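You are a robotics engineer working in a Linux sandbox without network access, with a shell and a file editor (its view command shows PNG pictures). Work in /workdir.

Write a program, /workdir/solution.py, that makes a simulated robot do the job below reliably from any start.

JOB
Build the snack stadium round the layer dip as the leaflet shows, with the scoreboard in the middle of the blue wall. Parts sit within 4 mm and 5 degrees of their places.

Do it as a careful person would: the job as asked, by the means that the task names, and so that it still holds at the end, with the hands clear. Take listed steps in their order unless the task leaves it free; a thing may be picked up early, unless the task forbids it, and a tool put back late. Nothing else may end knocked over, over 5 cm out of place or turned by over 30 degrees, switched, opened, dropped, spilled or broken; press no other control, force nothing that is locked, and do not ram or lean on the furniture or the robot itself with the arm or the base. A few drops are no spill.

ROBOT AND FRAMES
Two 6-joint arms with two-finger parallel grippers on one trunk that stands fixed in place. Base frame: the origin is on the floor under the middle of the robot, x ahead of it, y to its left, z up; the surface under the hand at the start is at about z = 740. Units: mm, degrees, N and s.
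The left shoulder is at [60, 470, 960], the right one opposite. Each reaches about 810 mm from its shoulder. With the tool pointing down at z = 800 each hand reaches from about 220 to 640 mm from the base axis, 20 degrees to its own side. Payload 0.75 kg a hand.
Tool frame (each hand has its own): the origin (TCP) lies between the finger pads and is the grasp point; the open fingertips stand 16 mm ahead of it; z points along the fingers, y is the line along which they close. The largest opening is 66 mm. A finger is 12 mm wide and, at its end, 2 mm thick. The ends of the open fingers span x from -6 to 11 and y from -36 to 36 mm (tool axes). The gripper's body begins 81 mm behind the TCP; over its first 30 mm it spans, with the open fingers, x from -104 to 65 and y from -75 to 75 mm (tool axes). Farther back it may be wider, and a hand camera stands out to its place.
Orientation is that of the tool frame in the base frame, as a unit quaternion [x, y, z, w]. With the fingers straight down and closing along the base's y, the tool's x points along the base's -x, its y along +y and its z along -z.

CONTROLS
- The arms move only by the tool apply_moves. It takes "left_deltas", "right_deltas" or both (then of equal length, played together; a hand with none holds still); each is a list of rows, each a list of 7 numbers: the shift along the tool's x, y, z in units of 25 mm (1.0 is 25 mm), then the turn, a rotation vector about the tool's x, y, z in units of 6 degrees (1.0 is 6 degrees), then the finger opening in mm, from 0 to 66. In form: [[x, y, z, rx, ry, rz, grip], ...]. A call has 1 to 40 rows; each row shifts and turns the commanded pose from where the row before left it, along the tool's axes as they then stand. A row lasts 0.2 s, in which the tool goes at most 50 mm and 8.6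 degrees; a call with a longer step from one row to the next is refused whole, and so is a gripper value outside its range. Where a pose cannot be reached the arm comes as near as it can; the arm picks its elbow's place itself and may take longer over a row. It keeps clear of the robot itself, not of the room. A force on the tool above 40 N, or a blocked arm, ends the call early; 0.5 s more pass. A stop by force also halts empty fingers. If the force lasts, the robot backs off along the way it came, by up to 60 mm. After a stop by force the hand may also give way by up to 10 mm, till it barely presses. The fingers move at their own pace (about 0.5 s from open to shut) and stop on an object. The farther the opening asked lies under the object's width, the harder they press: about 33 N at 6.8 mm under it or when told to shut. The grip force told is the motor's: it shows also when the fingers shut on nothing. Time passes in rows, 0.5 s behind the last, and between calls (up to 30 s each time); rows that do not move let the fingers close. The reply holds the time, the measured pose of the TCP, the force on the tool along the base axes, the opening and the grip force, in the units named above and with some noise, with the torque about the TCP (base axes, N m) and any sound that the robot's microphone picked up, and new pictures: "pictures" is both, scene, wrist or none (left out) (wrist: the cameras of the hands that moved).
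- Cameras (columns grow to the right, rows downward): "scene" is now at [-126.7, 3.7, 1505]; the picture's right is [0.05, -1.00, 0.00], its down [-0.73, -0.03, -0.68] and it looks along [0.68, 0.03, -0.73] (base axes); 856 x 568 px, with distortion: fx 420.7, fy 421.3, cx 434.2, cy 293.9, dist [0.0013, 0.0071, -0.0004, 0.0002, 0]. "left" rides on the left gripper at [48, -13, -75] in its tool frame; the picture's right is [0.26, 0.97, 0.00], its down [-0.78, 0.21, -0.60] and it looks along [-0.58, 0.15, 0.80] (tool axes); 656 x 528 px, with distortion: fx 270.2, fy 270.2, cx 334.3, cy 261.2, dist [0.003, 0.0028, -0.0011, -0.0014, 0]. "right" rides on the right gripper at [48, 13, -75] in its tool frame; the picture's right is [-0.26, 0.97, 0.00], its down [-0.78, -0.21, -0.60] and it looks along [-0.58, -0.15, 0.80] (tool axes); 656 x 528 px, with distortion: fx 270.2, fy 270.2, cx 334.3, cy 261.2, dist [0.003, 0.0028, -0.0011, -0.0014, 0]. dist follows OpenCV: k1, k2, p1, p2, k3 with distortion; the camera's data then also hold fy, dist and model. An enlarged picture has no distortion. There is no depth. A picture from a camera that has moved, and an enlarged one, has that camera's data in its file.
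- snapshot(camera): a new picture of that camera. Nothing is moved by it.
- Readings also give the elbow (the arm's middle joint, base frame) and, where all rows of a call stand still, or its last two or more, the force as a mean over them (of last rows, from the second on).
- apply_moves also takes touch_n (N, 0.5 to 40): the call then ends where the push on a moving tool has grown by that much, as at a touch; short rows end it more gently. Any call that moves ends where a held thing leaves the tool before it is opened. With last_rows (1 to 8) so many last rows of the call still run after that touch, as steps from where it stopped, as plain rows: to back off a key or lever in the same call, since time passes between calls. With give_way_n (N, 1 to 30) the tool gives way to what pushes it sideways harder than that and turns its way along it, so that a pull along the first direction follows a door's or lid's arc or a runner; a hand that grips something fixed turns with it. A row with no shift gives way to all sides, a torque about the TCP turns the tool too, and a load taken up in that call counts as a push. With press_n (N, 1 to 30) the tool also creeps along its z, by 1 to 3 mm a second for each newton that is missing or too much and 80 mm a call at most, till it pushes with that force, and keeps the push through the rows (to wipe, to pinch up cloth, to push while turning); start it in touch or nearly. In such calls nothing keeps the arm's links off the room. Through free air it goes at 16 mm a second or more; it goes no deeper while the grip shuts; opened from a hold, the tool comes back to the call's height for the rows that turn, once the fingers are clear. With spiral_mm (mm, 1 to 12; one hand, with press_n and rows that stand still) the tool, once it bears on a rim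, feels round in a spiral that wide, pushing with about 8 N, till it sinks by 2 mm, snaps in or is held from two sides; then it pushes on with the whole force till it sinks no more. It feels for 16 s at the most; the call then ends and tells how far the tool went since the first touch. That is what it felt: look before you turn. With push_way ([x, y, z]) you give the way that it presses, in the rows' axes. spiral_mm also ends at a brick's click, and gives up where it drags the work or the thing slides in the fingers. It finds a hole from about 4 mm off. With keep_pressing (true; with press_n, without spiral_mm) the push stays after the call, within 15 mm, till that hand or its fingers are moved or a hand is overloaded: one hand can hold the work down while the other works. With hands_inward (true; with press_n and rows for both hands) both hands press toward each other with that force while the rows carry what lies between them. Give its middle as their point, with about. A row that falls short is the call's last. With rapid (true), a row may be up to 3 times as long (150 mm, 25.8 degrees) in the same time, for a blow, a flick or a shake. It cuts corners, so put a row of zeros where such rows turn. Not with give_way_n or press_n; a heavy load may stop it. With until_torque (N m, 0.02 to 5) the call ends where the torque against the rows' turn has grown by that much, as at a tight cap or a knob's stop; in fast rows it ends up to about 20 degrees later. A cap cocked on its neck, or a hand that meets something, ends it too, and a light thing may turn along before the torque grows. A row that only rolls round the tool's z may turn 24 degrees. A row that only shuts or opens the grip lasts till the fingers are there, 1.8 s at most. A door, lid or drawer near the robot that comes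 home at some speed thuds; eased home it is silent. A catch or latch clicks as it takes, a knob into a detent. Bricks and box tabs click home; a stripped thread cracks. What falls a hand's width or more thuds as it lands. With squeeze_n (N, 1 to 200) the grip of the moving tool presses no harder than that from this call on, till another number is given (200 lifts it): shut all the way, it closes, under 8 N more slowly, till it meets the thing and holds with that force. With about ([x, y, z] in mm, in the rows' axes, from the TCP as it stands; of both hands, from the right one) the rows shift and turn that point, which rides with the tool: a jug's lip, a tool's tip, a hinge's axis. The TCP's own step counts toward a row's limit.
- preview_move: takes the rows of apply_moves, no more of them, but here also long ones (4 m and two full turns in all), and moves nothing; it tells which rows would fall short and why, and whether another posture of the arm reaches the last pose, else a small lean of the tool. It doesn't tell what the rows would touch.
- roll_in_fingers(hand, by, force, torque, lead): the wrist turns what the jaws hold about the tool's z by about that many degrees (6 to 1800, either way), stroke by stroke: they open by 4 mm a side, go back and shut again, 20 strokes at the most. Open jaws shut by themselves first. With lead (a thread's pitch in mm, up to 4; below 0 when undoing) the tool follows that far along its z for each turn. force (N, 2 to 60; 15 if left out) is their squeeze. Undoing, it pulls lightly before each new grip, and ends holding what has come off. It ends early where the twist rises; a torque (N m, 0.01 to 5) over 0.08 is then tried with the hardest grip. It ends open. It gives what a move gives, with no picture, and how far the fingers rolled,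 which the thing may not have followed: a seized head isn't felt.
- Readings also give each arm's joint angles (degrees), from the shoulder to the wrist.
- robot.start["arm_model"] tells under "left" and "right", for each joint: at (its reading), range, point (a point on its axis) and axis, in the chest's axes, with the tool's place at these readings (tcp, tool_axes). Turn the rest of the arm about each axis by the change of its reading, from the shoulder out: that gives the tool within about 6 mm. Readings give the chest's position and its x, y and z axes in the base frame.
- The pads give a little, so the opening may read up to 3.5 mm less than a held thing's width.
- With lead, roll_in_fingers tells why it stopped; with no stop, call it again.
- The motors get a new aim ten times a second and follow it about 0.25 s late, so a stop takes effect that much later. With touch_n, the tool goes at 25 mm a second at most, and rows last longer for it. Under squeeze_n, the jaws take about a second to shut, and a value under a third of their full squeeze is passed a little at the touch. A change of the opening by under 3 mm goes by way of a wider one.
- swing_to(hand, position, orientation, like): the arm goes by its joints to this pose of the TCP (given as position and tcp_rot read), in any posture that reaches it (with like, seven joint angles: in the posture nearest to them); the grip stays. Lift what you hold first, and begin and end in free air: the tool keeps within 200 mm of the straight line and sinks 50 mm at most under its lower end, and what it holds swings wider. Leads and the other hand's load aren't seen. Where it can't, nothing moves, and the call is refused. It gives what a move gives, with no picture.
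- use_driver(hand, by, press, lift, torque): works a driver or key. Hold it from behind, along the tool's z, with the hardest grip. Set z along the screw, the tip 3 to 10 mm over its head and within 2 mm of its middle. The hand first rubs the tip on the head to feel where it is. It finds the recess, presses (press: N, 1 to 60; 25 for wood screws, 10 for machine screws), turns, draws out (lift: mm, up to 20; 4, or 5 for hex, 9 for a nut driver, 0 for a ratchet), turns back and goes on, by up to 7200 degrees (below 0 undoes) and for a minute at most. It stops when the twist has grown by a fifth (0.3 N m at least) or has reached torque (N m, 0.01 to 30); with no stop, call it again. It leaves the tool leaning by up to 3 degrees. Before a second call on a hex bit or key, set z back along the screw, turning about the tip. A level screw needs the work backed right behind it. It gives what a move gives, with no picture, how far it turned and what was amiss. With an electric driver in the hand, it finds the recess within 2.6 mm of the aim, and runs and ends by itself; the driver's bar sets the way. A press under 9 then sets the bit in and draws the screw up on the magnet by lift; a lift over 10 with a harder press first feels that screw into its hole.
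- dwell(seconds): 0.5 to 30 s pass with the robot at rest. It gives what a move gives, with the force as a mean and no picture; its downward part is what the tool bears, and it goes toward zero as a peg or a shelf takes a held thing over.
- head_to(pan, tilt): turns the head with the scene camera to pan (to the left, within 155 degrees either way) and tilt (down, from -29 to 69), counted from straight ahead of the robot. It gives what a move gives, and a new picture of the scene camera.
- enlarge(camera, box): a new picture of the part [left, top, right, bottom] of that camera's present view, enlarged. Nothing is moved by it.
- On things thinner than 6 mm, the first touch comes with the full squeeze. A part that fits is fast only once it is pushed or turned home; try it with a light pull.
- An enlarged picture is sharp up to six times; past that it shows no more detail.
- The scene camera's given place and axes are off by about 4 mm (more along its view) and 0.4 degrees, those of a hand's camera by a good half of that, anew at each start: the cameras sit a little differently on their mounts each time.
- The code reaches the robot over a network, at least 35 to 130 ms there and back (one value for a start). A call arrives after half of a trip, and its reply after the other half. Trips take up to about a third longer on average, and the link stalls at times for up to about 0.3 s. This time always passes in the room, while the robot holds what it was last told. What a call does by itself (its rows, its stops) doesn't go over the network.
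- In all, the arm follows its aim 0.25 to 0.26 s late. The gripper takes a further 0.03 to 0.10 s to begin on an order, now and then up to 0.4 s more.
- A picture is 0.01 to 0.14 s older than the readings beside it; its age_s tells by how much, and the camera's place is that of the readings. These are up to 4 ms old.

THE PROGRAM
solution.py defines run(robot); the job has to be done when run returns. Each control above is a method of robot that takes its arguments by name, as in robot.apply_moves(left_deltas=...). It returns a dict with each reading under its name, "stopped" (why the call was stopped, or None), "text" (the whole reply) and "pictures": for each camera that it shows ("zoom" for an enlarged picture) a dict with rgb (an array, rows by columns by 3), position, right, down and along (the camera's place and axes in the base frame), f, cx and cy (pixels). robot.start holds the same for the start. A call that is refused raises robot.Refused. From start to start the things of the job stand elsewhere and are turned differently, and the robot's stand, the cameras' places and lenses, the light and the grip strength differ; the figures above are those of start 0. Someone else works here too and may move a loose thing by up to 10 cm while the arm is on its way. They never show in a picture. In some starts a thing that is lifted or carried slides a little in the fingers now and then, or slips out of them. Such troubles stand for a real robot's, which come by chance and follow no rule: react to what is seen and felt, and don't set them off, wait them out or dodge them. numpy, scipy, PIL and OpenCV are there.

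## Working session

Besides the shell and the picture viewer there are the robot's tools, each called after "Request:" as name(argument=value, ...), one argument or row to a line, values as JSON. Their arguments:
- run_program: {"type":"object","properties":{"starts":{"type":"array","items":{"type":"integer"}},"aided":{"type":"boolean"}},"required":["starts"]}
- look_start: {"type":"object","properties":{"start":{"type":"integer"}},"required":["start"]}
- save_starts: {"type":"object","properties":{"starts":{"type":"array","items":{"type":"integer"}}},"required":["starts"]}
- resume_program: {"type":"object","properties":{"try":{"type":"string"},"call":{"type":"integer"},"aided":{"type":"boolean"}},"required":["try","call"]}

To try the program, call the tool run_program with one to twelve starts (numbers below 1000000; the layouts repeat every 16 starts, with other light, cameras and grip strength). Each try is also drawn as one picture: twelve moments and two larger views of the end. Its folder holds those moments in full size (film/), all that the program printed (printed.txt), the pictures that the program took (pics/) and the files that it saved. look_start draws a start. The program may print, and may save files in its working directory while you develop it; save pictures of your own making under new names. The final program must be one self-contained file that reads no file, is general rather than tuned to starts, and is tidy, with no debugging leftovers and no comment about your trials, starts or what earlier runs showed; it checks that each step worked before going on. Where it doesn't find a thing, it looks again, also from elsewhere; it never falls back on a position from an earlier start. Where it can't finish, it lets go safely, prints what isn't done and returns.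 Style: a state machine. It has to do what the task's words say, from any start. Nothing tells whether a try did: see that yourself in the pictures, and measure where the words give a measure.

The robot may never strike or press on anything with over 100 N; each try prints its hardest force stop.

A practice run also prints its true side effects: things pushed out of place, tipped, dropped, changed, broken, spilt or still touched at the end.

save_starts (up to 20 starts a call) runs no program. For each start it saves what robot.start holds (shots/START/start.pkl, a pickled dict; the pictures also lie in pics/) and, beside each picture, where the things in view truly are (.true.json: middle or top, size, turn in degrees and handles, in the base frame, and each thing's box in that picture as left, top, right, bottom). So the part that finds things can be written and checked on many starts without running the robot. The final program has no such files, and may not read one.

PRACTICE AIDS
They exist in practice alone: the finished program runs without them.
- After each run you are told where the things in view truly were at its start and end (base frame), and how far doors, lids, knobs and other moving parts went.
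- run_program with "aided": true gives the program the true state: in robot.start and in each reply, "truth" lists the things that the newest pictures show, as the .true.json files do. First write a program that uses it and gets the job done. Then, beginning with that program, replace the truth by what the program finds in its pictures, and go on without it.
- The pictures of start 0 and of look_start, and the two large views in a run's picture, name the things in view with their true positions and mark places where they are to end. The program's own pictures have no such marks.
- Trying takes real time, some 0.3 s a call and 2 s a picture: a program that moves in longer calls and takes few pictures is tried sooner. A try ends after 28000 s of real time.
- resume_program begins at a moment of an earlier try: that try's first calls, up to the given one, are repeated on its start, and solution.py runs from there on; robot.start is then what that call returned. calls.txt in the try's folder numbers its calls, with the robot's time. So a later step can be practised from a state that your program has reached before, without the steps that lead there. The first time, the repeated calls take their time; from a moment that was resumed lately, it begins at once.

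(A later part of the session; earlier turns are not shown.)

```bash
cd /workdir/runs; cat 006_*/printed.txt | cut -c1-170
```

```text
left [480.6  140.96 957.12] [-38.04  38.71  51.29   0.    90.     3.41] 400 0.9932001240322481 [ 4.4   7.04  3.76 -2.56  3.57  2.98]
left [430.17  58.2  931.32] [-53.13  39.5   56.11  14.45  79.9  -73.68] 400 0.9932963770869832 [ 5.5   7.82  4.84 -2.23  3.79  3.7 ]
left [529.59 181.77 923.33] [-24.61  38.93  59.68 -19.95  77.43  80.54] 400 0.9755787284875075 [ 2.68  4.73  1.64 -3.18  3.31  2.75]
left [390.75 100.29 912.97] [-50.2   13.76 108.62  12.67  23.45 -18.85] 400 0.971153354832831 [ 6.86  5.44  2.55 -2.28  3.93  4.94]
left [513.56 116.55 930.96] [-41.05  46.78  42.14   9.04  86.8  115.22] 400 0.9960091162069409 [ 3.19  9.22 -3.01 -2.75  3.41  3.13]
left [487.93 110.01 927.7 ] [-40.07  46.75  42.24   0.    91.01 -88.63] 294 0.9975759963032249 [ 4.78  8.47  5.68 -2.47  3.58  2.86]
left [ 436.45   99.95 1012.54] [-44.72  28.03  59.59   0.57  82.4   -3.31] 400 0.9948735272329917 [ 4.41  6.82  4.3  -2.47  3.91  2.92]
right [ 480.29 -150.6   957.12] [37.23 36.95 54.41  0.   88.64 -3.52] 400 0.9953437891604427 [-3.15  2.54  0.47 -0.7  -1.73  0.68]
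right [ 525.71 -177.73  931.32] [ 26.93  38.93  57.15  14.62  79.98 -75.88] 400 0.98398371637031 [-1.64  1.9   0.6  -1.1  -1.73  0.57]
right [416.78 -62.45 923.33] [ 55.8   36.2   64.55 -20.02  74.81  79.59] 400 0.9775218354200448 [-5.77  5.    0.7   0.04 -1.76  1.26]
right [ 389.49 -108.84  912.97] [ 49.72  12.62 110.34 -13.27  22.92  19.62] 400 0.9585539281533093 [-5.38  3.64  0.8   0.05 -1.53  1.67]
right [ 513.54 -126.6   930.96] [  40.29   44.62   46.16   -9.06   84.95 -115.  ] 400 0.9955266250996634 [-1.97  4.8   3.72 -0.53 -1.93  0.8 ]
right [ 488.24 -119.74  927.7 ] [39.28 44.66 46.13  0.   89.21 88.53] 346 0.996527227859855 [-5.03  5.37 -0.15 -0.56 -1.77  0.63]
right [ 435.67 -109.05 1012.54] [44.08 26.32 62.4  -0.58 81.3   3.36] 400 0.9884844736575735 [-3.95  2.85  0.08 -0.49 -1.9   0.6 ]
[ 1.4   1.31  2.48  0.1  -0.18  0.59] [1.58 2.25 2.65 2.51 2.2  1.53 2.09 1.9  1.43 1.26 1.85 0.92 1.29 0.57]
[ 1.71 -0.51 -0.02 -3.9   1.75 -1.79 -0.    0.02 -0.1   0.13 -0.53  0.   -0.51  2.05  1.02  0.07  0.06 -0.05]
[ 0.88 -0.41  0.16 -1.69 -1.11 -0.27 -0.    0.01 -0.    0.19 -0.11  0.    1.6  -0.25 -0.63  0.01  0.05  0.01]
numpy/linalg/_linalg.py:2431: RuntimeWarning: invalid value encountered in 
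  r = _umath_linalg.det(a, signature=signature)
Traceback (most recent call last):
  File "solution.py", line 768, in run
    q=a.angles_for(pose(P,tool_turn(hd,tilt)));a.swing(q);zoom(a,'sil')
                                               ~~~~~~~^^^
  File "solution.py", line 696, in swing
    gaps = np.array([gap_between(a, b) for a, b in zip(fine, fine[1:])])
                     ~~~~~~~~~~~^^^^^^
  File "solution.py", line 64, in gap_between
    twist = twist_between(a, b)
  File "solution.py", line 59, in twist_between
    return np.r_[b[:3, 3] - a[:3, 3], rotation_vector(b[:3, :3] @ a[:3, :3].T)]
                                      ~~~~~~~~~~~~~~~^^^^^^^^^^^^^^^^^^^^^^^^^
  File "solution.py", line 26, in rotation_vector
    return Rotation.from_matrix(matrix[:3, :3]).as_rotvec()
           ~~~~~~~~~~~~~~~~~~~~^^^^^^^^^^^^^^^^
  File "scipy/spatial/transform/_rotation.pyx", line 1159, in scipy.spatial.transform._rotation.Rotation.from_matrix
numpy.linalg.LinAlgError: SVD did not converge
left [400.18  35.35 957.12] [-51.97  44.58  40.65   0.    94.77   1.73] 400 0.9617364689894495 [-1.55  1.53  2.03 -1.75  2.11  2.81]
left [350.88 -37.95 931.32] [-65.01  49.64  37.44  14.2   88.08 -71.19] 400 0.9871850252108786 [ 1.24 -0.74  2.75 -1.73  2.43  2.92]
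left [470.21  48.71 923.33] [-39.35  49.15  40.89 -19.31  84.67  75.26] 400 0.9544625010856967 [-0.9   4.19  1.06 -1.91  2.25  2.93]
left [365.82 -32.15 912.97] [-59.87  29.03  83.9    6.61  32.4  -10.66] 400 0.928191933741131 [-0.1   0.28  1.9  -1.95  2.87  3.81]
left [417.16  16.95 930.96] [-54.92  47.79  40.26   9.15  87.91 113.77] 400 0.9139141717045388 [ 1.62  5.27 -1.44 -1.97  2.13  2.97]
left [393.08  11.67 927.7 ] [-54.01  49.64  36.83   0.    93.53 -90.31] 269 0.9950459124063072 [ 1.79 -0.63  3.99 -1.56  2.1   2.9 ]
left [ 374.57   -1.35 1012.54] [-56.46  39.69  39.48   0.48  90.84  -2.72] 400 0.9790312274770422 [-0.94  1.49  2.46 -1.7   2.46  2.62]
right [ 428.37 -300.35  957.12] [24.72 11.43 95.12  0.   73.46 -5.98] 400 0.9955128529284074 [ 3.67  1.66  4.01 -4.02  0.63  0.5 ]
right [ 462.6  -334.54  931.32] [ 11.73  14.56  97.2   16.12  66.17 -85.25] 400 0.9807888685896444 [ 4.18  1.04  3.96 -3.52  1.54  1.29]
right [ 375.47 -202.01  923.33] [ 49.67  12.72 102.65 -22.24  62.5   88.98] 400 0.9697824722770864 [ 4.66  1.55 -0.4  -3.32 -1.33  0.33]
right [ 323.21 -241.56  912.97] [ 45.9  -10.53 139.64 -27.71  18.88  38.97] 400 0.9680492879756767 [ 4.21 -1.3  -0.17 -3.26 -0.51  1.03]
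right [ 465.31 -282.52  930.96] [  28.79   17.5    92.09   -9.75   66.16 -113.29] 400 0.9574686438064041 [ 5.63  2.81  5.39 -3.79 -0.21  0.39]
right [ 445.43 -271.66  927.7 ] [27.22 18.17 91.12  0.   70.72 86.53] 354 0.9896888608444676 [ 3.82  3.51 -0.81 -3.72  0.55  0.64]
right [ 376.33 -250.43 1012.54] [ 35.16  -0.91 100.83  -0.82  70.11   4.68] 400 0.9929890501712489 [ 3.34  0.83  1.82 -4.01  0.03  0.21]
[-5.1  -4.44 -1.42  0.16  0.1  -0.65] [1.32 1.37 1.34 1.25 1.03 1.13 1.27 1.59 2.28 2.75 2.43 2.36 1.95 2.33]
[ 0.37 -0.01 -0.36 -2.72  0.21 -1.96 -0.    0.02 -0.01 -0.   -0.08  0.    1.12  0.02 -0.79 -0.    0.07 -0.02]
[ 0.6   0.68 -0.09 -3.06  2.09  1.56  0.   -0.03 -0.09 -0.05  0.35 -0.    1.23  0.59 -1.56  0.16  0.19  0.01]
numpy/linalg/_linalg.py:2431: RuntimeWarning: invalid value encountered in 
  r = _umath_linalg.det(a, signature=signature)
Traceback (most recent call last):
  File "solution.py", line 768, in run
    q=a.angles_for(pose(P,tool_turn(hd,tilt)));a.swing(q);zoom(a,'sil')
                                               ~~~~~~~^^^
  File "solution.py", line 696, in swing
    gaps = np.array([gap_between(a, b) for a, b in zip(fine, fine[1:])])
                     ~~~~~~~~~~~^^^^^^
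  File "solution.py", line 64, in gap_between
    twist = twist_between(a, b)
  File "solution.py", line 59, in twist_between
    return np.r_[b[:3, 3] - a[:3, 3], rotation_vector(b[:3, :3] @ a[:3, :3].T)]
                                      ~~~~~~~~~~~~~~~^^^^^^^^^^^^^^^^^^^^^^^^^
  File "solution.py", line 26, in rotation_vector
    return Rotation.from_matrix(matrix[:3, :3]).as_rotvec()
           ~~~~~~~~~~~~~~~~~~~~^^^^^^^^^^^^^^^^
  File "scipy/spatial/transform/_rotation.pyx", line 1159, in scipy.spatial.transform._rotation.Rotation.from_matrix
numpy.linalg.LinAlgError: SVD did not converge
left [383.89 144.27 957.12] [-45.15  21.51  80.11   0.    78.37   3.12] 400 0.994150977978333 [-0.83 -4.61  0.11 -1.48  0.01  5.3 ]
left [327.54  67.89 931.32] [-62.26  24.4   81.94  15.34  70.11 -78.79] 400 0.9688052173562973 [ 1.38 -2.64  1.75 -2.63 -0.03  4.9 ]
left [440.96 178.76 923.33] [-29.35  24.36  84.66 -21.16  68.39  86.35] 400 0.9713472554166893 [-4.68 -2.1   1.83 -0.59  1.11  5.51]
left [304.12 113.73 912.97] [-58.19   3.53 123.16  17.19  19.53 -24.41] 400 0.9450328661394377 [-2.76 -4.33  3.37 -3.23  2.17  4.57]
left [413.72 116.12 930.96] [-48.62  27.89  75.53   9.52  72.59 112.12] 400 0.9967448375118556 [-6.2   1.4  -0.51 -2.   -0.17  5.15]
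left [385.12 112.81 927.7 ] [-47.68  27.52  76.19   0.    76.29 -89.41] 331 0.9953801159306027 [ 2.8  -0.05  1.69 -1.39 -0.3   5.36]
left [ 344.69  108.23 1012.54] [-52.08  13.32  82.23   0.69  74.47  -3.93] 400 0.9927309145359783 [-1.44 -5.49  0.97 -1.99  0.65  5.13]
right [ 383.55 -153.96  957.12] [44.34 20.17 82.19  0.   77.64 -3.26] 400 0.9916896985544962 [ 4.38 -6.14  2.98  0.55  2.79 -0.9 ]
right [ 435.45 -175.27  931.32] [ 32.12  23.59  83.24  15.46  70.02 -80.38] 400 0.9705100303384586 [ 4.02 -4.72  0.36  1.43  2.71 -0.64]
right [313.57 -73.79 923.33] [ 65.55  22.5   87.64 -21.31  67.01  85.87] 400 0.9787621549728419 [ 5.43 -7.85  0.21 -0.88  2.23 -1.89]
right [ 302.72 -122.46  912.97] [ 57.83   2.27 124.8  -18.02  19.24  25.49] 400 0.9514424255655797 [ 6.61 -7.98 -0.62 -0.58  1.93 -2.29]
right [ 413.71 -126.16  930.96] [  47.86   26.51   77.82   -9.56   71.7  -112.04] 400 0.9946003102793998 [ 4.59 -7.29 -2.43  0.28  2.95 -1.3 ]
right [ 385.38 -122.52  927.7 ] [46.89 26.18 78.4   0.   75.42 89.3 ] 353 0.994530692084914 [ 4.34 -6.42  2.46  0.15  2.82 -1.02]
right [ 343.83 -117.45 1012.54] [51.47 11.83 84.32 -0.7  73.87  4.01] 400 0.9898387150371102 [ 4.26 -6.45  2.1   0.17  2.77 -0.72]
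[-1.23 -2.71  0.28 -0.03  0.01 -0.66] [1.23 1.08 1.03 0.65 0.9  0.25 1.09 1.04 0.81 1.25 1.11 0.72 0.59 0.46]
[-0.1  -0.42  0.35 -0.92 -1.28 -4.5  -0.    0.01  0.04  0.03 -0.01  0.   -2.4   1.48 -0.8   0.15 -0.06 -0.06]
[-1.44 -0.28  0.25  2.34  1.8  -0.37 -0.    0.   -0.   -0.14 -0.11 -0.    0.31 -0.94  0.    0.04 -0.19  0.01]
numpy/linalg/_linalg.py:2431: RuntimeWarning: invalid value encountered in 
  r = _umath_linalg.det(a, signature=signature)
Traceback (most recent call last):
  File "solution.py", line 768, in run
    q=a.angles_for(pose(P,tool_turn(hd,tilt)));a.swing(q);zoom(a,'sil')
                                               ~~~~~~~^^^
  File "solution.py", line 696, in swing
    gaps = np.array([gap_between(a, b) for a, b in zip(fine, fine[1:])])
                     ~~~~~~~~~~~^^^^^^
  File "solution.py", line 64, in gap_between
    twist = twist_between(a, b)
  File "solution.py", line 59, in twist_between
    return np.r_[b[:3, 3] - a[:3, 3], rotation_vector(b[:3, :3] @ a[:3, :3].T)]
                                      ~~~~~~~~~~~~~~~^^^^^^^^^^^^^^^^^^^^^^^^^
  File "solution.py", line 26, in rotation_vector
    return Rotation.from_matrix(matrix[:3, :3]).as_rotvec()
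           ~~~~~~~~~~~~~~~~~~~~^^^^^^^^^^^^^^^^
  File "scipy/spatial/transform/_rotation.pyx", line 1159, in scipy.spatial.transform._rotation.Rotation.from_matrix
numpy.linalg.LinAlgError: SVD did not converge
```

```bash
cd /workdir; ls; ls src dev runs; wc -l src/*.py dev/*.py
```

```text
dev
lay.py
pics
runs
shots
solution.py
src
start0
v
dev:
D4.pkl
a1.py
a2.py
a3.py
a4.py
e1.py
e2.py
e3.py
e4.py
explib.py
kin.py
lib.py
mk.sh
view.py

runs:
002_start0
003_start0
004_start0
005_start1
005_start2
006_start15
006_start4
006_start7

src:
p0_geometry.py
p1_shapes.py
p2_parts.py
p3_vision.py
p4_kinematics.py
p5_arm.py
   85 src/p0_geometry.py
  113 src/p1_shapes.py
   39 src/p2_parts.py
  272 src/p3_vision.py
   95 src/p4_kinematics.py
  120 src/p5_arm.py
   13 dev/a1.py
   19 dev/a2.py
   54 dev/a3.py
   26 dev/a4.py
   18 dev/e1.py
   31 dev/e2.py
   30 dev/e3.py
   56 dev/e4.py
   41 dev/explib.py
   36 dev/kin.py
   56 dev/lib.py
   14 dev/view.py
 1118 total
```

```bash
cd /workdir; cat src/p0_geometry.py src/p1_shapes.py src/p2_parts.py
```

```text
import itertools
from dataclasses import dataclass, field

import cv2
import numpy as np
from scipy.optimize import least_squares
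from scipy.spatial.transform import Rotation

# ---------------------------------------------------------------------------
# Poses: 4 x 4 matrices, millimetres
# ---------------------------------------------------------------------------

X, Y, Z = np.eye(3)
DEG = np.pi / 180


def unit(v):
    return v / np.maximum(np.linalg.norm(v, axis=-1, keepdims=True), 1e-12)


def rotation(vector):
    return cv2.Rodrigues(np.asarray(vector, float))[0]


def rotation_vector(matrix):
    return Rotation.from_matrix(matrix[:3, :3]).as_rotvec()


def pose(place=(0, 0, 0), turn=None):
    result = np.eye(4)
    result[:3, 3] = place
    if turn is not None:
        result[:3, :3] = turn
    return result


def upright(x=0.0, y=0.0, z=0.0, yaw=0.0):
    return pose((x, y, z), rotation(Z * yaw * DEG))


def inverse(t):
    return pose(-t[:3, :3].T @ t[:3, 3], t[:3, :3].T)


def carry(t, points):
    return np.asarray(points, float) @ t[:3, :3].T + t[:3, 3]


def nudged(t, twist):
    """Shift a pose and turn it about its own origin, both in its parent's axes."""
    return pose(t[:3, 3] + twist[:3], rotation(twist[3:]) @ t[:3, :3])


def shifted(t, shift):
    return pose(t[:3, 3] + shift, t[:3, :3])


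def twist_between(a, b):
    return np.r_[b[:3, 3] - a[:3, 3], rotation_vector(b[:3, :3] @ a[:3, :3].T)]


def gap_between(a, b):
    """Distance in mm and angle in degrees from one pose to another."""
    twist = twist_between(a, b)
    return np.linalg.norm(twist[:3]), np.linalg.norm(twist[3:]) / DEG


def yaw_of(t):
    return np.arctan2(t[1, 0], t[0, 0]) / DEG


def lean_of(t):
    return np.arccos(np.clip(t[2, 2], -1, 1)) / DEG


def wrapped(angle, period=360.0):
    return (angle + period / 2) % period - period / 2


def spread(shift=(0, 0, 0), turn=(0, 0, 0)):
    """Columns that span a pose's uncertainty, from deviations in mm and degrees."""
    sigma = np.r_[np.broadcast_to(shift, 3), np.broadcast_to(turn, 3) * DEG]
    return np.diag(sigma)[:, sigma > 0]


# ---------------------------------------------------------------------------
# Shapes: boxes that hide and collide, and sample points on the edges to be seen
# ---------------------------------------------------------------------------

def box(x, y, z, at=(0, 0)):
    """A box from its half sizes in x and y and its range in z."""
    return np.array([[at[0] - x, at[1] - y, z[0]], [at[0] + x, at[1] + y, z[1]]], float)


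def inside(boxes, points):
    if not len(boxes):
        return np.zeros(len(points), bool)
    points = points[:, None]
    return ((points > boxes[:, 0]) & (points < boxes[:, 1])).all(2).any(1)


def without(block, hole):
    """The boxes that remain of a box when another is cut out of it."""
    if (hole[1] <= block[0]).any() or (hole[0] >= block[1]).any():
        return [block]
    pieces, rest = [], block.copy()
    for axis in (2, 1, 0):
        for side in (0, 1):
            if rest[0, axis] < hole[side, axis] < rest[1, axis]:
                piece = rest.copy()
                piece[1 - side, axis] = rest[side, axis] = hole[side, axis]
                pieces.append(piece)
    return pieces


class Shape:
    """Each edge sample has a point, a direction, the normals of its two faces and a radius."""

    def __init__(self, colour, blocks=(), holes=(), radius=0.0, step=2.5, keep=None):
        self.step = step
        self.colour = colour
        boxes = list(blocks)
        for hole in holes:
            boxes = [piece for block in boxes for piece in without(block, hole)]
        self.boxes = np.array(boxes).reshape(-1, 2, 3)
        self.point, self.along, self.first, self.second = np.zeros((4, 0, 3))
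        self.radius, self.kind, self.paint = np.zeros(0), np.zeros(0, int), np.zeros(0, int)
        for block in [*blocks, *holes]:
            for axis in range(3):
                self._add_box_edges(block, axis, radius, keep)

    def _add_box_edges(self, block, axis, radius, keep):
        one, two = [a for a in range(3) if a != axis]
        for i, j in itertools.product((0, 1), repeat=2):
            ends = block.copy()
            ends[:, one], ends[:, two] = block[i, one], block[j, two]
            points = self._points_between(*ends)
            signs = list(itertools.product((-1, 1), repeat=2))
            normals = [(s * np.eye(3)[one], t * np.eye(3)[two]) for s, t in signs]
            filled = np.array([inside(self.boxes, points - 0.05 * (a + b)) for a, b in normals])
            for full, (a, b) in zip(filled, normals):
                chosen = full & (filled.sum(0) == 1)
                if keep is not None:
                    chosen &= keep(points, axis)
                self._append(points[chosen], np.eye(3)[axis], a, b, radius, CORNER, self.colour)

    def _points_between(self, a, b):
        count = max(1, round(np.linalg.norm(b - a) / self.step) - 1)
        return a + (b - a) * np.linspace(0, 1, count + 2)[1:-1, None]

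    def _append(self, points, along, first, second, radius, kind, colour):
        ones = np.ones(len(points), int)
        self.point = np.vstack([self.point, points - radius * (first + second)])
        self.along = np.vstack([self.along, np.outer(ones, along)])
        self.first = np.vstack([self.first, np.outer(ones, first)])
        self.second = np.vstack([self.second, np.outer(ones, second)])
        self.radius = np.r_[self.radius, ones * radius]
        self.kind = np.r_[self.kind, ones * kind]
        self.paint = np.r_[self.paint, ones * list(COLOURS).index(colour)]

    def add_edge(self, a, b, first, second, radius=0.0, kind=None, colour=None):
        a, b = np.array(a, float), np.array(b, float)
        self._append(self._points_between(a, b), unit(b - a), first, second, radius,
                     CORNER if kind is None else kind, colour or self.colour)

    def add_rod(self, a, b, radius):
        for start, end in ((a, b), (b, a)):
            self.add_edge(start, end, np.zeros(3), np.zeros(3), radius, ROD)
        ends = np.array([a, b], float)
        margin = radius * 0.8 * (1 - np.abs(unit(ends[1] - ends[0])))
        self.boxes = np.vstack([self.boxes, [[ends.min(0) - margin, ends.max(0) + margin]]])

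    def add_ring(self, z, radius, inward=False):
        """The rim of a round top, or of a round hole, about the z axis."""
        for angle in np.arange(12) * np.pi / 6:
            out = np.array([np.cos(angle), np.sin(angle), 0])
            self._append((out * radius + Z * z)[None], np.cross(Z, out), Z,
                         -out if inward else out, 0.0, BRINK if inward else CORNER, self.colour)

    def add_outline(self, corners, normal, colour=None, kind=None):
        """The border of a flat patch whose corners run anticlockwise round its normal."""
        corners = np.array(corners, float)
        for a, b in zip(corners, np.roll(corners, -1, 0)):
            self.add_edge(a, b, normal, unit(np.cross(b - a, normal)),
                          kind=PATCH if kind is None else kind, colour=colour)

    @property
    def bounds(self):
        return np.array([self.boxes[:, 0].min(0), self.boxes[:, 1].max(0)])

    @property
    def corners(self):
        return np.array(list(itertools.product(*self.bounds.T)))


# Kinds of edges: between two faces, along a round bar, round a flat patch, round a hollow.
CORNER, ROD, PATCH, BRINK = range(4)

# Colours after white balance: log(red / green), log(blue / green), their tolerances,
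# and the range of brightness against the table's white.
COLOURS = {
    "bamboo": (0.24, -0.50, 0.10, 0.16, 0.25, 1.6),
    "walnut": (0.40, -0.42, 0.14, 0.16, 0.10, 1.2),
    "red": (1.15, -0.05, 0.40, 0.22, 0.10, 1.3),
    "blue": (-0.40, 0.65, 0.22, 0.28, 0.08, 1.3),
    "white": (0.0, 0.0, 0.08, 0.10, 0.45, 3.0),
    "black": (0.0, 0.0, 0.14, 0.16, 0.0, 0.42),
    "yellow": (0.24, -1.45, 0.14, 0.55, 0.25, 1.8),
    "orange": (0.75, -0.85, 0.22, 0.40, 0.20, 1.6),
    "green": (-0.22, -0.95, 0.16, 0.45, 0.20, 1.8),
    "glass": (0.0, 0.0, 1.5, 1.5, 0.0, 3.0),
}

BASE_TOP = 21.0
POST_AT = (163.0, 120.0)
GOAL_AT = 90.0
SIDE_TRAY_AT = 84.0
END_TRAY_AT = 127.0


def base_shape():
    hollows = [(76, 46, 0, 0)]
    for s in (-1, 1):
        hollows += [(96, 24, 0, s * SIDE_TRAY_AT), (24, 51, s * END_TRAY_AT, 0),
                    (6.6, 6.6, s * GOAL_AT, 0)]
        hollows += [(13.6, 13.6, s * POST_AT[0], t * POST_AT[1]) for t in (-1, 1)]
    shape = Shape("bamboo", [box(185, 142, (0, BASE_TOP))],
                  [box(x, y, (BASE_TOP - 8, 30), at) for x, y, *at in hollows],
                  step=4.0, keep=lambda points, axis: (np.abs(points[:, :2]) > (184, 141)).any(1)
                  & (points[:, 2] > 1))
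    for x, y, u, v in hollows:
        shape.step = 2.0 if x < 20 else 4.0
        shape.add_outline([(u - x, v - y, BASE_TOP), (u - x, v + y, BASE_TOP),
                           (u + x, v + y, BASE_TOP), (u + x, v - y, BASE_TOP)], Z, kind=BRINK)
    return shape
```

```bash
cd /workdir; cat src/p3_vision.py src/p4_kinematics.py
```

```text
# ---------------------------------------------------------------------------
# Vision: fit the poses of known shapes, and of cameras, to the edges in pictures
# ---------------------------------------------------------------------------

class Frame:
    """A pose in its parent, free to move within the spread of its prior."""

    def __init__(self, prior, freedom=None, parent=None):
        self.prior, self.parent = prior, parent
        self.freedom = np.zeros((6, 0)) if freedom is None else freedom
        self.value = np.zeros(self.freedom.shape[1])
        self.covariance = self.freedom @ self.freedom.T

    @property
    def local(self):
        return nudged(self.prior, self.freedom @ self.value)

    @property
    def world(self):
        return self.local if self.parent is None else self.parent.world @ self.local

    @property
    def chain(self):
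        return [self] + ([] if self.parent is None else self.parent.chain)


class Picture:
    def __init__(self, data, white=None):
        self.rgb = np.asarray(data["rgb"])
        self.focal = np.array([data["f"], data.get("fy") or data["f"]], float)
        self.centre = np.array([data["cx"], data["cy"]], float) - PIXEL_CENTRE
        self.lens = np.zeros(5) if data.get("dist") is None else np.asarray(data["dist"], float)
        axes = np.column_stack([data["right"], data["down"], data["along"]])
        self.told = pose(data["position"], Rotation.from_matrix(axes).as_matrix())
        self.size = np.array(self.rgb.shape[1::-1])
        self.white = white_of(self.rgb) if white is None else white
        self.image = self.rgb.astype(np.float32) * (170 / self.white).astype(np.float32)
        self.hidden = np.zeros(self.rgb.shape[:2], np.uint8)
        self.camera = Frame(self.told)

    def project(self, points):
        """Pixels of points that are given in the camera's frame."""
        flat = np.clip(points[..., :2] / np.maximum(points[..., 2:], 1.0), -3, 3)
        k1, k2, p1, p2, k3 = self.lens
        x, y = flat[..., 0], flat[..., 1]
        r = np.minimum(x * x + y * y, 4.0)
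        gain = 1 + r * (k1 + r * (k2 + r * k3))
        bent = np.stack([x * gain + 2 * p1 * x * y + p2 * (r + 2 * x * x),
                         y * gain + 2 * p2 * x * y + p1 * (r + 2 * y * y)], -1)
        return bent * self.focal + self.centre

    def pixels(self, points):
        return self.project(carry(inverse(self.camera.world), points))

    def on_plane(self, pixels, height):
        """Where the rays through pixels meet a level plane."""
        pixels = np.asarray(pixels, float)
        rays = np.concatenate([(pixels - self.centre) / self.focal, np.ones_like(pixels[..., :1])], -1)
        rays[..., :2] -= (self.project(rays * 100) - pixels) / self.focal
        eye = self.camera.world
        rays = rays @ eye[:3, :3].T
        return eye[:3, 3] + rays * (height - eye[2, 3]) / np.minimum(rays[..., 2:], -1e-3)

    def shows(self, pixels, margin=3):
        within = ((pixels >= margin) & (pixels < self.size - 1 - margin)).all(-1)
        index = np.clip(np.rint(pixels).astype(int), 0, self.size - 1)
        return within & (self.hidden[index[..., 1], index[..., 0]] == 0)

    def sample(self, pixels):
        pixels = pixels.astype(np.float32)
        return cv2.remap(self.image, pixels[..., 0], pixels[..., 1], cv2.INTER_LINEAR,
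                         borderMode=cv2.BORDER_REPLICATE)


PIXEL_CENTRE = 0.5
PALETTE = np.array(list(COLOURS.values()))


def white_of(rgb):
    """The colour of the table and the tiles: the commonest light grey of a picture."""
    pixels = rgb[::4, ::4].reshape(-1, 3).astype(float) + 1
    pixels = pixels[pixels.sum(1) > 0.6 * np.percentile(pixels.sum(1), 90)]
    tint = np.log(pixels[:, ::2] / pixels[:, 1:2])
    centre = np.array([0.04, -0.08])
    for reach in (0.25, 0.12, 0.06):
        near = np.linalg.norm(tint - centre, axis=1) < reach
        if near.sum() < 50:
            break
        centre = np.median(tint[near], 0)
    return np.exp([centre[0], 0, centre[1]]) * np.median(pixels[near if near.any() else ~near, 1])


def likeness(colours, paint):
    """How much balanced colours look like paints (rows of the palette), from 0 to 1."""
    logs = np.log(colours + 8.0)
    red = (logs[..., 0] - logs[..., 1] - paint[..., 0]) / paint[..., 2]
    blue = (logs[..., 2] - logs[..., 1] - paint[..., 1]) / paint[..., 3]
    light = colours.max(-1) / 170
    beyond = np.maximum(paint[..., 4] / np.maximum(light, 1e-3), light / paint[..., 5])
    beyond = np.maximum(beyond - 1, 0) / 0.2
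    return np.exp(-0.5 * ((red ** 2 + blue ** 2) / 2 + beyond ** 2))


def blocked(eye, points, solids):
    """Whether the line from the eye to each point passes through one of (boxes, pose)."""
    result = np.zeros(len(points), bool)
    for boxes, place in solids:
        into = inverse(place)
        origin = carry(into, eye)
        rays = carry(into, points) - origin
        rays = np.where(np.abs(rays) < 1e-9, 1e-9, rays)
        outer = np.array([[boxes[:, 0].min(0), boxes[:, 1].max(0)]])
        near = np.flatnonzero(~result & pierced(origin, rays, outer))
        if len(near):
            result[near] = pierced(origin, rays[near], boxes)
    return result


def pierced(origin, rays, boxes):
    low = (boxes[:, 0] + 0.15 - origin) / rays[:, None]
    high = (boxes[:, 1] - 0.15 - origin) / rays[:, None]
    enter, leave = np.minimum(low, high).max(2), np.maximum(low, high).min(2)
    end = 1 - 1.0 / np.linalg.norm(rays, axis=1)[:, None]
    return ((enter < leave) & (leave > 0) & (enter < end)).any(1)


class Sight:
    """One shape, at the pose of a frame, as one picture should show it."""

    def __init__(self, picture, shape, frame, weight=1.0, most=260):
        self.picture, self.shape, self.frame = picture, shape, frame
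        self.weight, self.most = weight, most
        self.count = 0
        self.agreement = 0.0

    def lay_out(self, solids):
        """Pick the samples that are in view, with their pixels and outward normals."""
        shape, picture, place = self.shape, self.picture, self.frame.world
        camera = picture.camera.world
        towards = unit(carry(inverse(place), camera[:3, 3]) - shape.point)
        facing = np.array([(shape.first * towards).sum(1), (shape.second * towards).sum(1)])
        corner = shape.kind == CORNER
        crease = corner & (facing > 0.06).all(0)
        seen = np.where(corner, (facing > 0.06).any(0), (shape.kind == ROD) | (facing[0] > 0.1))
        seen &= ~(crease & (shape.radius > 1.6))
        out = unit(np.cross(shape.along, towards))
        lead = np.where((corner & ~crease)[:, None], shape.first + shape.second, shape.second)
        out *= np.where((out * lead).sum(1) < 0, -1, 1)[:, None]
        bulge = np.where(crease[:, None], (shape.first + shape.second) * 0.7071, out)
        points = carry(place, shape.point + bulge * shape.radius[:, None])
        local = carry(inverse(camera), points)
        pixels = picture.project(local)
        seen &= (local[:, 2] > 25) & picture.shows(pixels) & (np.abs((shape.along * towards).sum(1)) < 0.985)
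        index = np.flatnonzero(seen)
        index = index[~blocked(camera[:3, 3], points[index], solids + [(shape.boxes, place)])]
        if len(index) > self.most:
            index = index[np.linspace(0, len(index) - 1, self.most).astype(int)]
        self.index, self.count = index, len(index)
        self.points, self.pixels, self.crease = points[index], pixels[index], crease[index]
        steps = [(picture.project(local[index] + 0.1 * camera[axis, :3]) - self.pixels) / 0.1
                 for axis in range(3)]
        motion = np.stack(steps, -1)
        tangent = np.einsum("nij,nj->ni", motion, shape.along[index] @ place[:3, :3].T)
        self.reach = np.clip(np.linalg.norm(tangent, axis=1) * 1.2, 1.0, 4.0)
        self.tangent = unit(tangent)
        normal = self.tangent[:, ::-1] * (1, -1)
        outward = np.einsum("nij,nj->ni", motion, out[index] @ place[:3, :3].T)
        self.normal = normal * np.where((normal * outward).sum(1) < 0, -1, 1)[:, None]
        self.gradient = np.einsum("ni,nij->nj", self.normal, motion)

    def jacobian(self, frames):
        """How the samples move along their normals with the free values of the frames."""
        blocks = []
        for frame in frames:
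            sign = (frame in self.frame.chain) - (frame in self.picture.camera.chain)
            axes = np.eye(3) if frame.parent is None else frame.parent.world[:3, :3]
            moment = np.cross(self.points - frame.world[:3, 3], self.gradient)
            blocks.append(sign * np.hstack([self.gradient @ axes, moment @ axes]) @ frame.freedom)
        return np.hstack(blocks) if blocks else np.zeros((self.count, 0))

    def find_edges(self, width, most=4):
        """The likeliest edges along each sample's normal: their offsets and merits."""
        picture = self.picture
        steps = np.arange(-width - 4, width + 5)
        line = self.pixels[:, None] + steps[:, None] * self.normal[:, None]
        aside = (self.tangent * self.reach[:, None])[:, None]
        profile = sum(picture.sample(line + k * aside) for k in np.linspace(-1, 1, 5)) / 5
        slope = np.linalg.norm(profile[:, 2:] - profile[:, :-2], axis=2)
        before, here, after = slope[:, 2:-4], slope[:, 3:-3], slope[:, 4:-2]
        peak = (here > before) & (here >= after)
        offset = steps[4:-4] + 0.5 * (before - after) / np.minimum(before + after - 2 * here, -1e-6)
        inner, outer = profile[:, 2:-6], profile[:, 6:-2]
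        contrast = here / (np.maximum(inner.max(2), outer.max(2)) + 40)
        merit = peak * contrast ** 2 / (contrast ** 2 + 0.05 ** 2) * picture.shows(line[:, 4:-4], 1)
        paint = PALETTE[self.shape.paint[self.index]][:, None]
        within, beyond = likeness(inner, paint), likeness(outer, paint)
        brink = (self.shape.kind[self.index] == BRINK)[:, None]
        darker = outer.sum(2) < inner.sum(2)
        merit *= within * np.where(self.crease[:, None], 0.7 * beyond,
                                   np.where(brink, darker, 1 - 0.4 * beyond))
        best = np.argsort(-merit * (1 - 0.2 * np.abs(steps[4:-4]) / width), axis=1)[:, :most]
        return np.take_along_axis(offset, best, 1), np.take_along_axis(merit, best, 1)


def fit(sights, solids=(), search=True, rounds=3):
    """Move the free frames until the sights agree with their pictures.

    Solids are (shape, frame) pairs that may hide an edge."""
    frames = [f for s in sights for f in s.frame.chain + s.picture.camera.chain if len(f.value)]
    frames = list(dict.fromkeys(frames))
    ends = np.cumsum([len(f.value) for f in frames])
    for turn in range(rounds):
        wide = search and turn == 0
        for sight in sights:
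            sight.lay_out([(s.boxes, f.world) for s, f in solids if f is not sight.frame])
        live = [s for s in sights if s.count]
        if not live or not frames:
            break
        jacobian = np.vstack([s.jacobian(frames) for s in live])
        width = np.percentile(np.linalg.norm(jacobian, axis=1), 80) * 3 if wide else 4
        width = int(np.clip(width, 4, 70))
        found = [s.find_edges(width, 6 if width > 12 else 3) for s in live]
        offsets, merits = (np.vstack(part) for part in zip(*found))
        weights = np.concatenate([np.full(s.count, s.weight) for s in live])
        value = np.concatenate([f.value for f in frames])
        offsets = offsets + (jacobian @ value)[:, None]
        if width > 5:
            value = best_guess(jacobian, offsets, merits * weights[:, None], width)
        value, covariance, support = polish(jacobian, offsets, merits, weights, value)
        for frame, end in zip(frames, ends):
            own = slice(end - len(frame.value), end)
            frame.value = value[own]
            frame.covariance = frame.freedom @ covariance[own, own] @ frame.freedom.T
        for sight, share in zip(live, np.split(support, np.cumsum([s.count for s in live])[:-1])):
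            sight.support, sight.agreement = share, share.mean()


def best_guess(jacobian, offsets, merits, width, count=160):
    """Let guesses from all over the prior slide onto edges, and return the best."""
    every = max(1, len(jacobian) // 220)
    jacobian, offsets, merits = (a[::every].astype(np.float32) for a in (jacobian, offsets, merits))
    size = jacobian.shape[1]
    guesses = np.random.default_rng(0).normal(size=(count, size)).astype(np.float32) * 1.2
    guesses[:count // 4] *= 0.4
    guesses[0] = 0
    outer = (jacobian[:, :, None] * jacobian[:, None]).reshape(len(jacobian), -1)
    for stage, sigma in enumerate(np.geomspace(max(width / 6, 2.0), 1.2, 9).tolist()):
        miss = offsets - (guesses @ jacobian.T)[..., None]
        share = merits * np.exp(-0.5 * (miss / sigma) ** 2)
        score = share.max(2).sum(1) - 0.5 * (guesses ** 2).sum(1)
        if stage in (4, 6):
            kept = np.argsort(-score)[:len(guesses) // 2]
            guesses, miss, share, score = guesses[kept], miss[kept], share[kept], score[kept]
        share /= (share.sum(2, keepdims=True) + 0.15) * sigma ** 2 * 4
        normal = (share.sum(2) @ outer).reshape(-1, size, size) + np.eye(size, dtype=np.float32)
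        pull = (share * miss).sum(2) @ jacobian - guesses
        guesses = guesses + np.linalg.solve(normal, pull[..., None])[..., 0]
    return guesses[np.argmax(score)].astype(float)


def polish(jacobian, offsets, merits, weights, value):
    """Robust least squares on the nearest edges: values, their covariance, each sample's support."""
    for sigma in (1.8, 1.4, 1.1, 0.9, 0.8, 0.7):
        miss = offsets - (jacobian @ value)[:, None]
        share = merits * np.exp(-0.5 * (miss / sigma) ** 2)
        share *= weights[:, None] / (share.sum(1, keepdims=True) + 0.15)
        normal = (jacobian.T * share.sum(1)) @ jacobian + np.eye(len(value))
        value = value + np.linalg.solve(normal, (share * miss).sum(1) @ jacobian - value)
    support = (np.minimum(merits * 4, 1) * np.exp(-0.5 * (miss / 1.2) ** 2)).max(1)
    return value, np.linalg.inv(normal), support


# ---------------------------------------------------------------------------
# The arms' kinematics
# ---------------------------------------------------------------------------

TOOL_AXES = np.array([[0.0, 0, 1], [0, 1, 0], [-1, 0, 0]])
JOINTS = [0, 1, 3, 4, 5, 6]


def turn_about(axis, angle):
    """Rotations about x, y or z for an angle or an array of angles."""
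    one, two = (axis + 1) % 3, (axis + 2) % 3
    result = np.zeros(np.shape(angle) + (3, 3))
    result[..., axis, axis] = 1
    result[..., one, one] = result[..., two, two] = np.cos(angle)
    result[..., two, one] = np.sin(angle)
    result[..., one, two] = -np.sin(angle)
    return result


class Linkage:
    """Waist, shoulder, elbow, forearm roll, wrist pitch and twist, in radians."""

    def __init__(self, start, hand):
        model = start["arm_model"][hand]
        chest = pose(start["chest position"], np.array(start["chest axes"]).T)
        points = carry(chest, model["point"])
        self.shoulder, elbow, wrist = points[1], points[3], points[5]
        self.home = chest @ pose(model["tcp"], Rotation.from_matrix(np.array(model["tool_axes"]).T).as_matrix())
        self.upper = np.linalg.norm(elbow - self.shoulder)
        self.fore = np.linalg.norm(wrist - elbow)
        self.hand = np.linalg.norm(self.home[:3, 3] - wrist)
        side = np.sign(model["axis"][0][2])
        self.sign = np.array([side, 1, 1, side, 1, side])
        self.kink = np.arcsin((elbow - self.shoulder)[2] / self.upper) + model["at"][1] * DEG
        self.limits = np.sort(np.array(model["range"])[JOINTS] * self.sign[:, None]) * DEG

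    def angles(self, reading):
        return np.array(reading)[JOINTS] * self.sign * DEG

    def links(self, q):
        """The tool's pose, and a point on each joint's axis with that axis."""
        waist = turn_about(2, q[0])
        upper = waist @ turn_about(1, q[1] - self.kink)
        fore = waist @ turn_about(1, q[1] + q[2] - np.pi / 2)
        rolled = fore @ turn_about(0, q[3])
        pitched = rolled @ turn_about(1, q[4])
        elbow = self.shoulder + self.upper * upper[:, 0]
        wrist = elbow + self.fore * fore[:, 0]
        tool = pose(wrist + self.hand * pitched[:, 0], pitched @ turn_about(0, q[5]) @ TOOL_AXES)
        points = np.array([self.shoulder, self.shoulder, elbow, wrist, wrist, wrist])
        return tool, points, np.array([Z, waist[:, 1], waist[:, 1], fore[:, 0], rolled[:, 1], pitched[:, 0]])

    def forward(self, q):
        return self.links(q)[0]

    def jacobian(self, q, at=None):
        tool, points, axes = self.links(q)
        return np.vstack([np.cross(axes, (tool[:3, 3] if at is None else at) - points).T, axes.T])

    def solve(self, tool):
        """Joint angles for a pose or an array of poses; NaN where the arm is too short."""
        reach = tool[..., :3, 3] - self.hand * tool[..., :3, 2] - self.shoulder
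        out, up = np.hypot(reach[..., 0], reach[..., 1]), reach[..., 2]
        span = np.hypot(out, up)
        cosine = (self.upper ** 2 + span ** 2 - self.fore ** 2) / (2 * self.upper * span)
        rise = np.arctan2(up, out) + np.arccos(np.where(np.abs(cosine) < 1, cosine, np.nan))
        dip = np.arctan2(self.upper * np.sin(rise) - up, out - self.upper * np.cos(rise))
        waist = np.arctan2(reach[..., 1], reach[..., 0])
        fore = turn_about(2, waist) @ turn_about(1, dip)
        rest = np.swapaxes(fore, -1, -2) @ tool[..., :3, :3] @ TOOL_AXES.T
        return np.stack([waist, self.kink - rise, dip + np.pi / 2 - self.kink + rise,
                         np.arctan2(rest[..., 1, 0], -rest[..., 2, 0]),
                         np.arccos(np.clip(rest[..., 0, 0], -1, 1)),
                         np.arctan2(rest[..., 0, 1], rest[..., 0, 2])], -1)

    def read(self, reply, hand):
        """The joint angles that best agree with all of a reply's rounded readings."""
        told = self.angles(reply[hand + "_joint angles"])
        tool = pose(reply[hand + "_position"], Rotation.from_quat(reply[hand + "_tcp_rot"]).as_matrix())
        weight = np.r_[np.full(3, 1 / 0.1), np.full(3, 1 / (0.05 * DEG))]
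        rows = np.vstack([self.jacobian(told) * weight[:, None], np.eye(6) / (0.04 * DEG)])
        miss = np.r_[twist_between(self.forward(told), tool) * weight, np.zeros(6)]
        return told + np.linalg.lstsq(rows, miss, rcond=None)[0]


def tool_turn(heading, tilt=0.0):
    """Fingers down, closing across the heading, and swung towards the heading by the tilt."""
    return turn_about(2, np.multiply(heading, DEG)) @ turn_about(1, np.multiply(tilt, -DEG)) @ np.diag([-1.0, 1, -1])


def row_between(a, b, grip):
    step = inverse(a) @ b
    return [*(step[:3, 3] / 25).tolist(), *(rotation_vector(step) / DEG / 6).tolist(), float(grip)]
```

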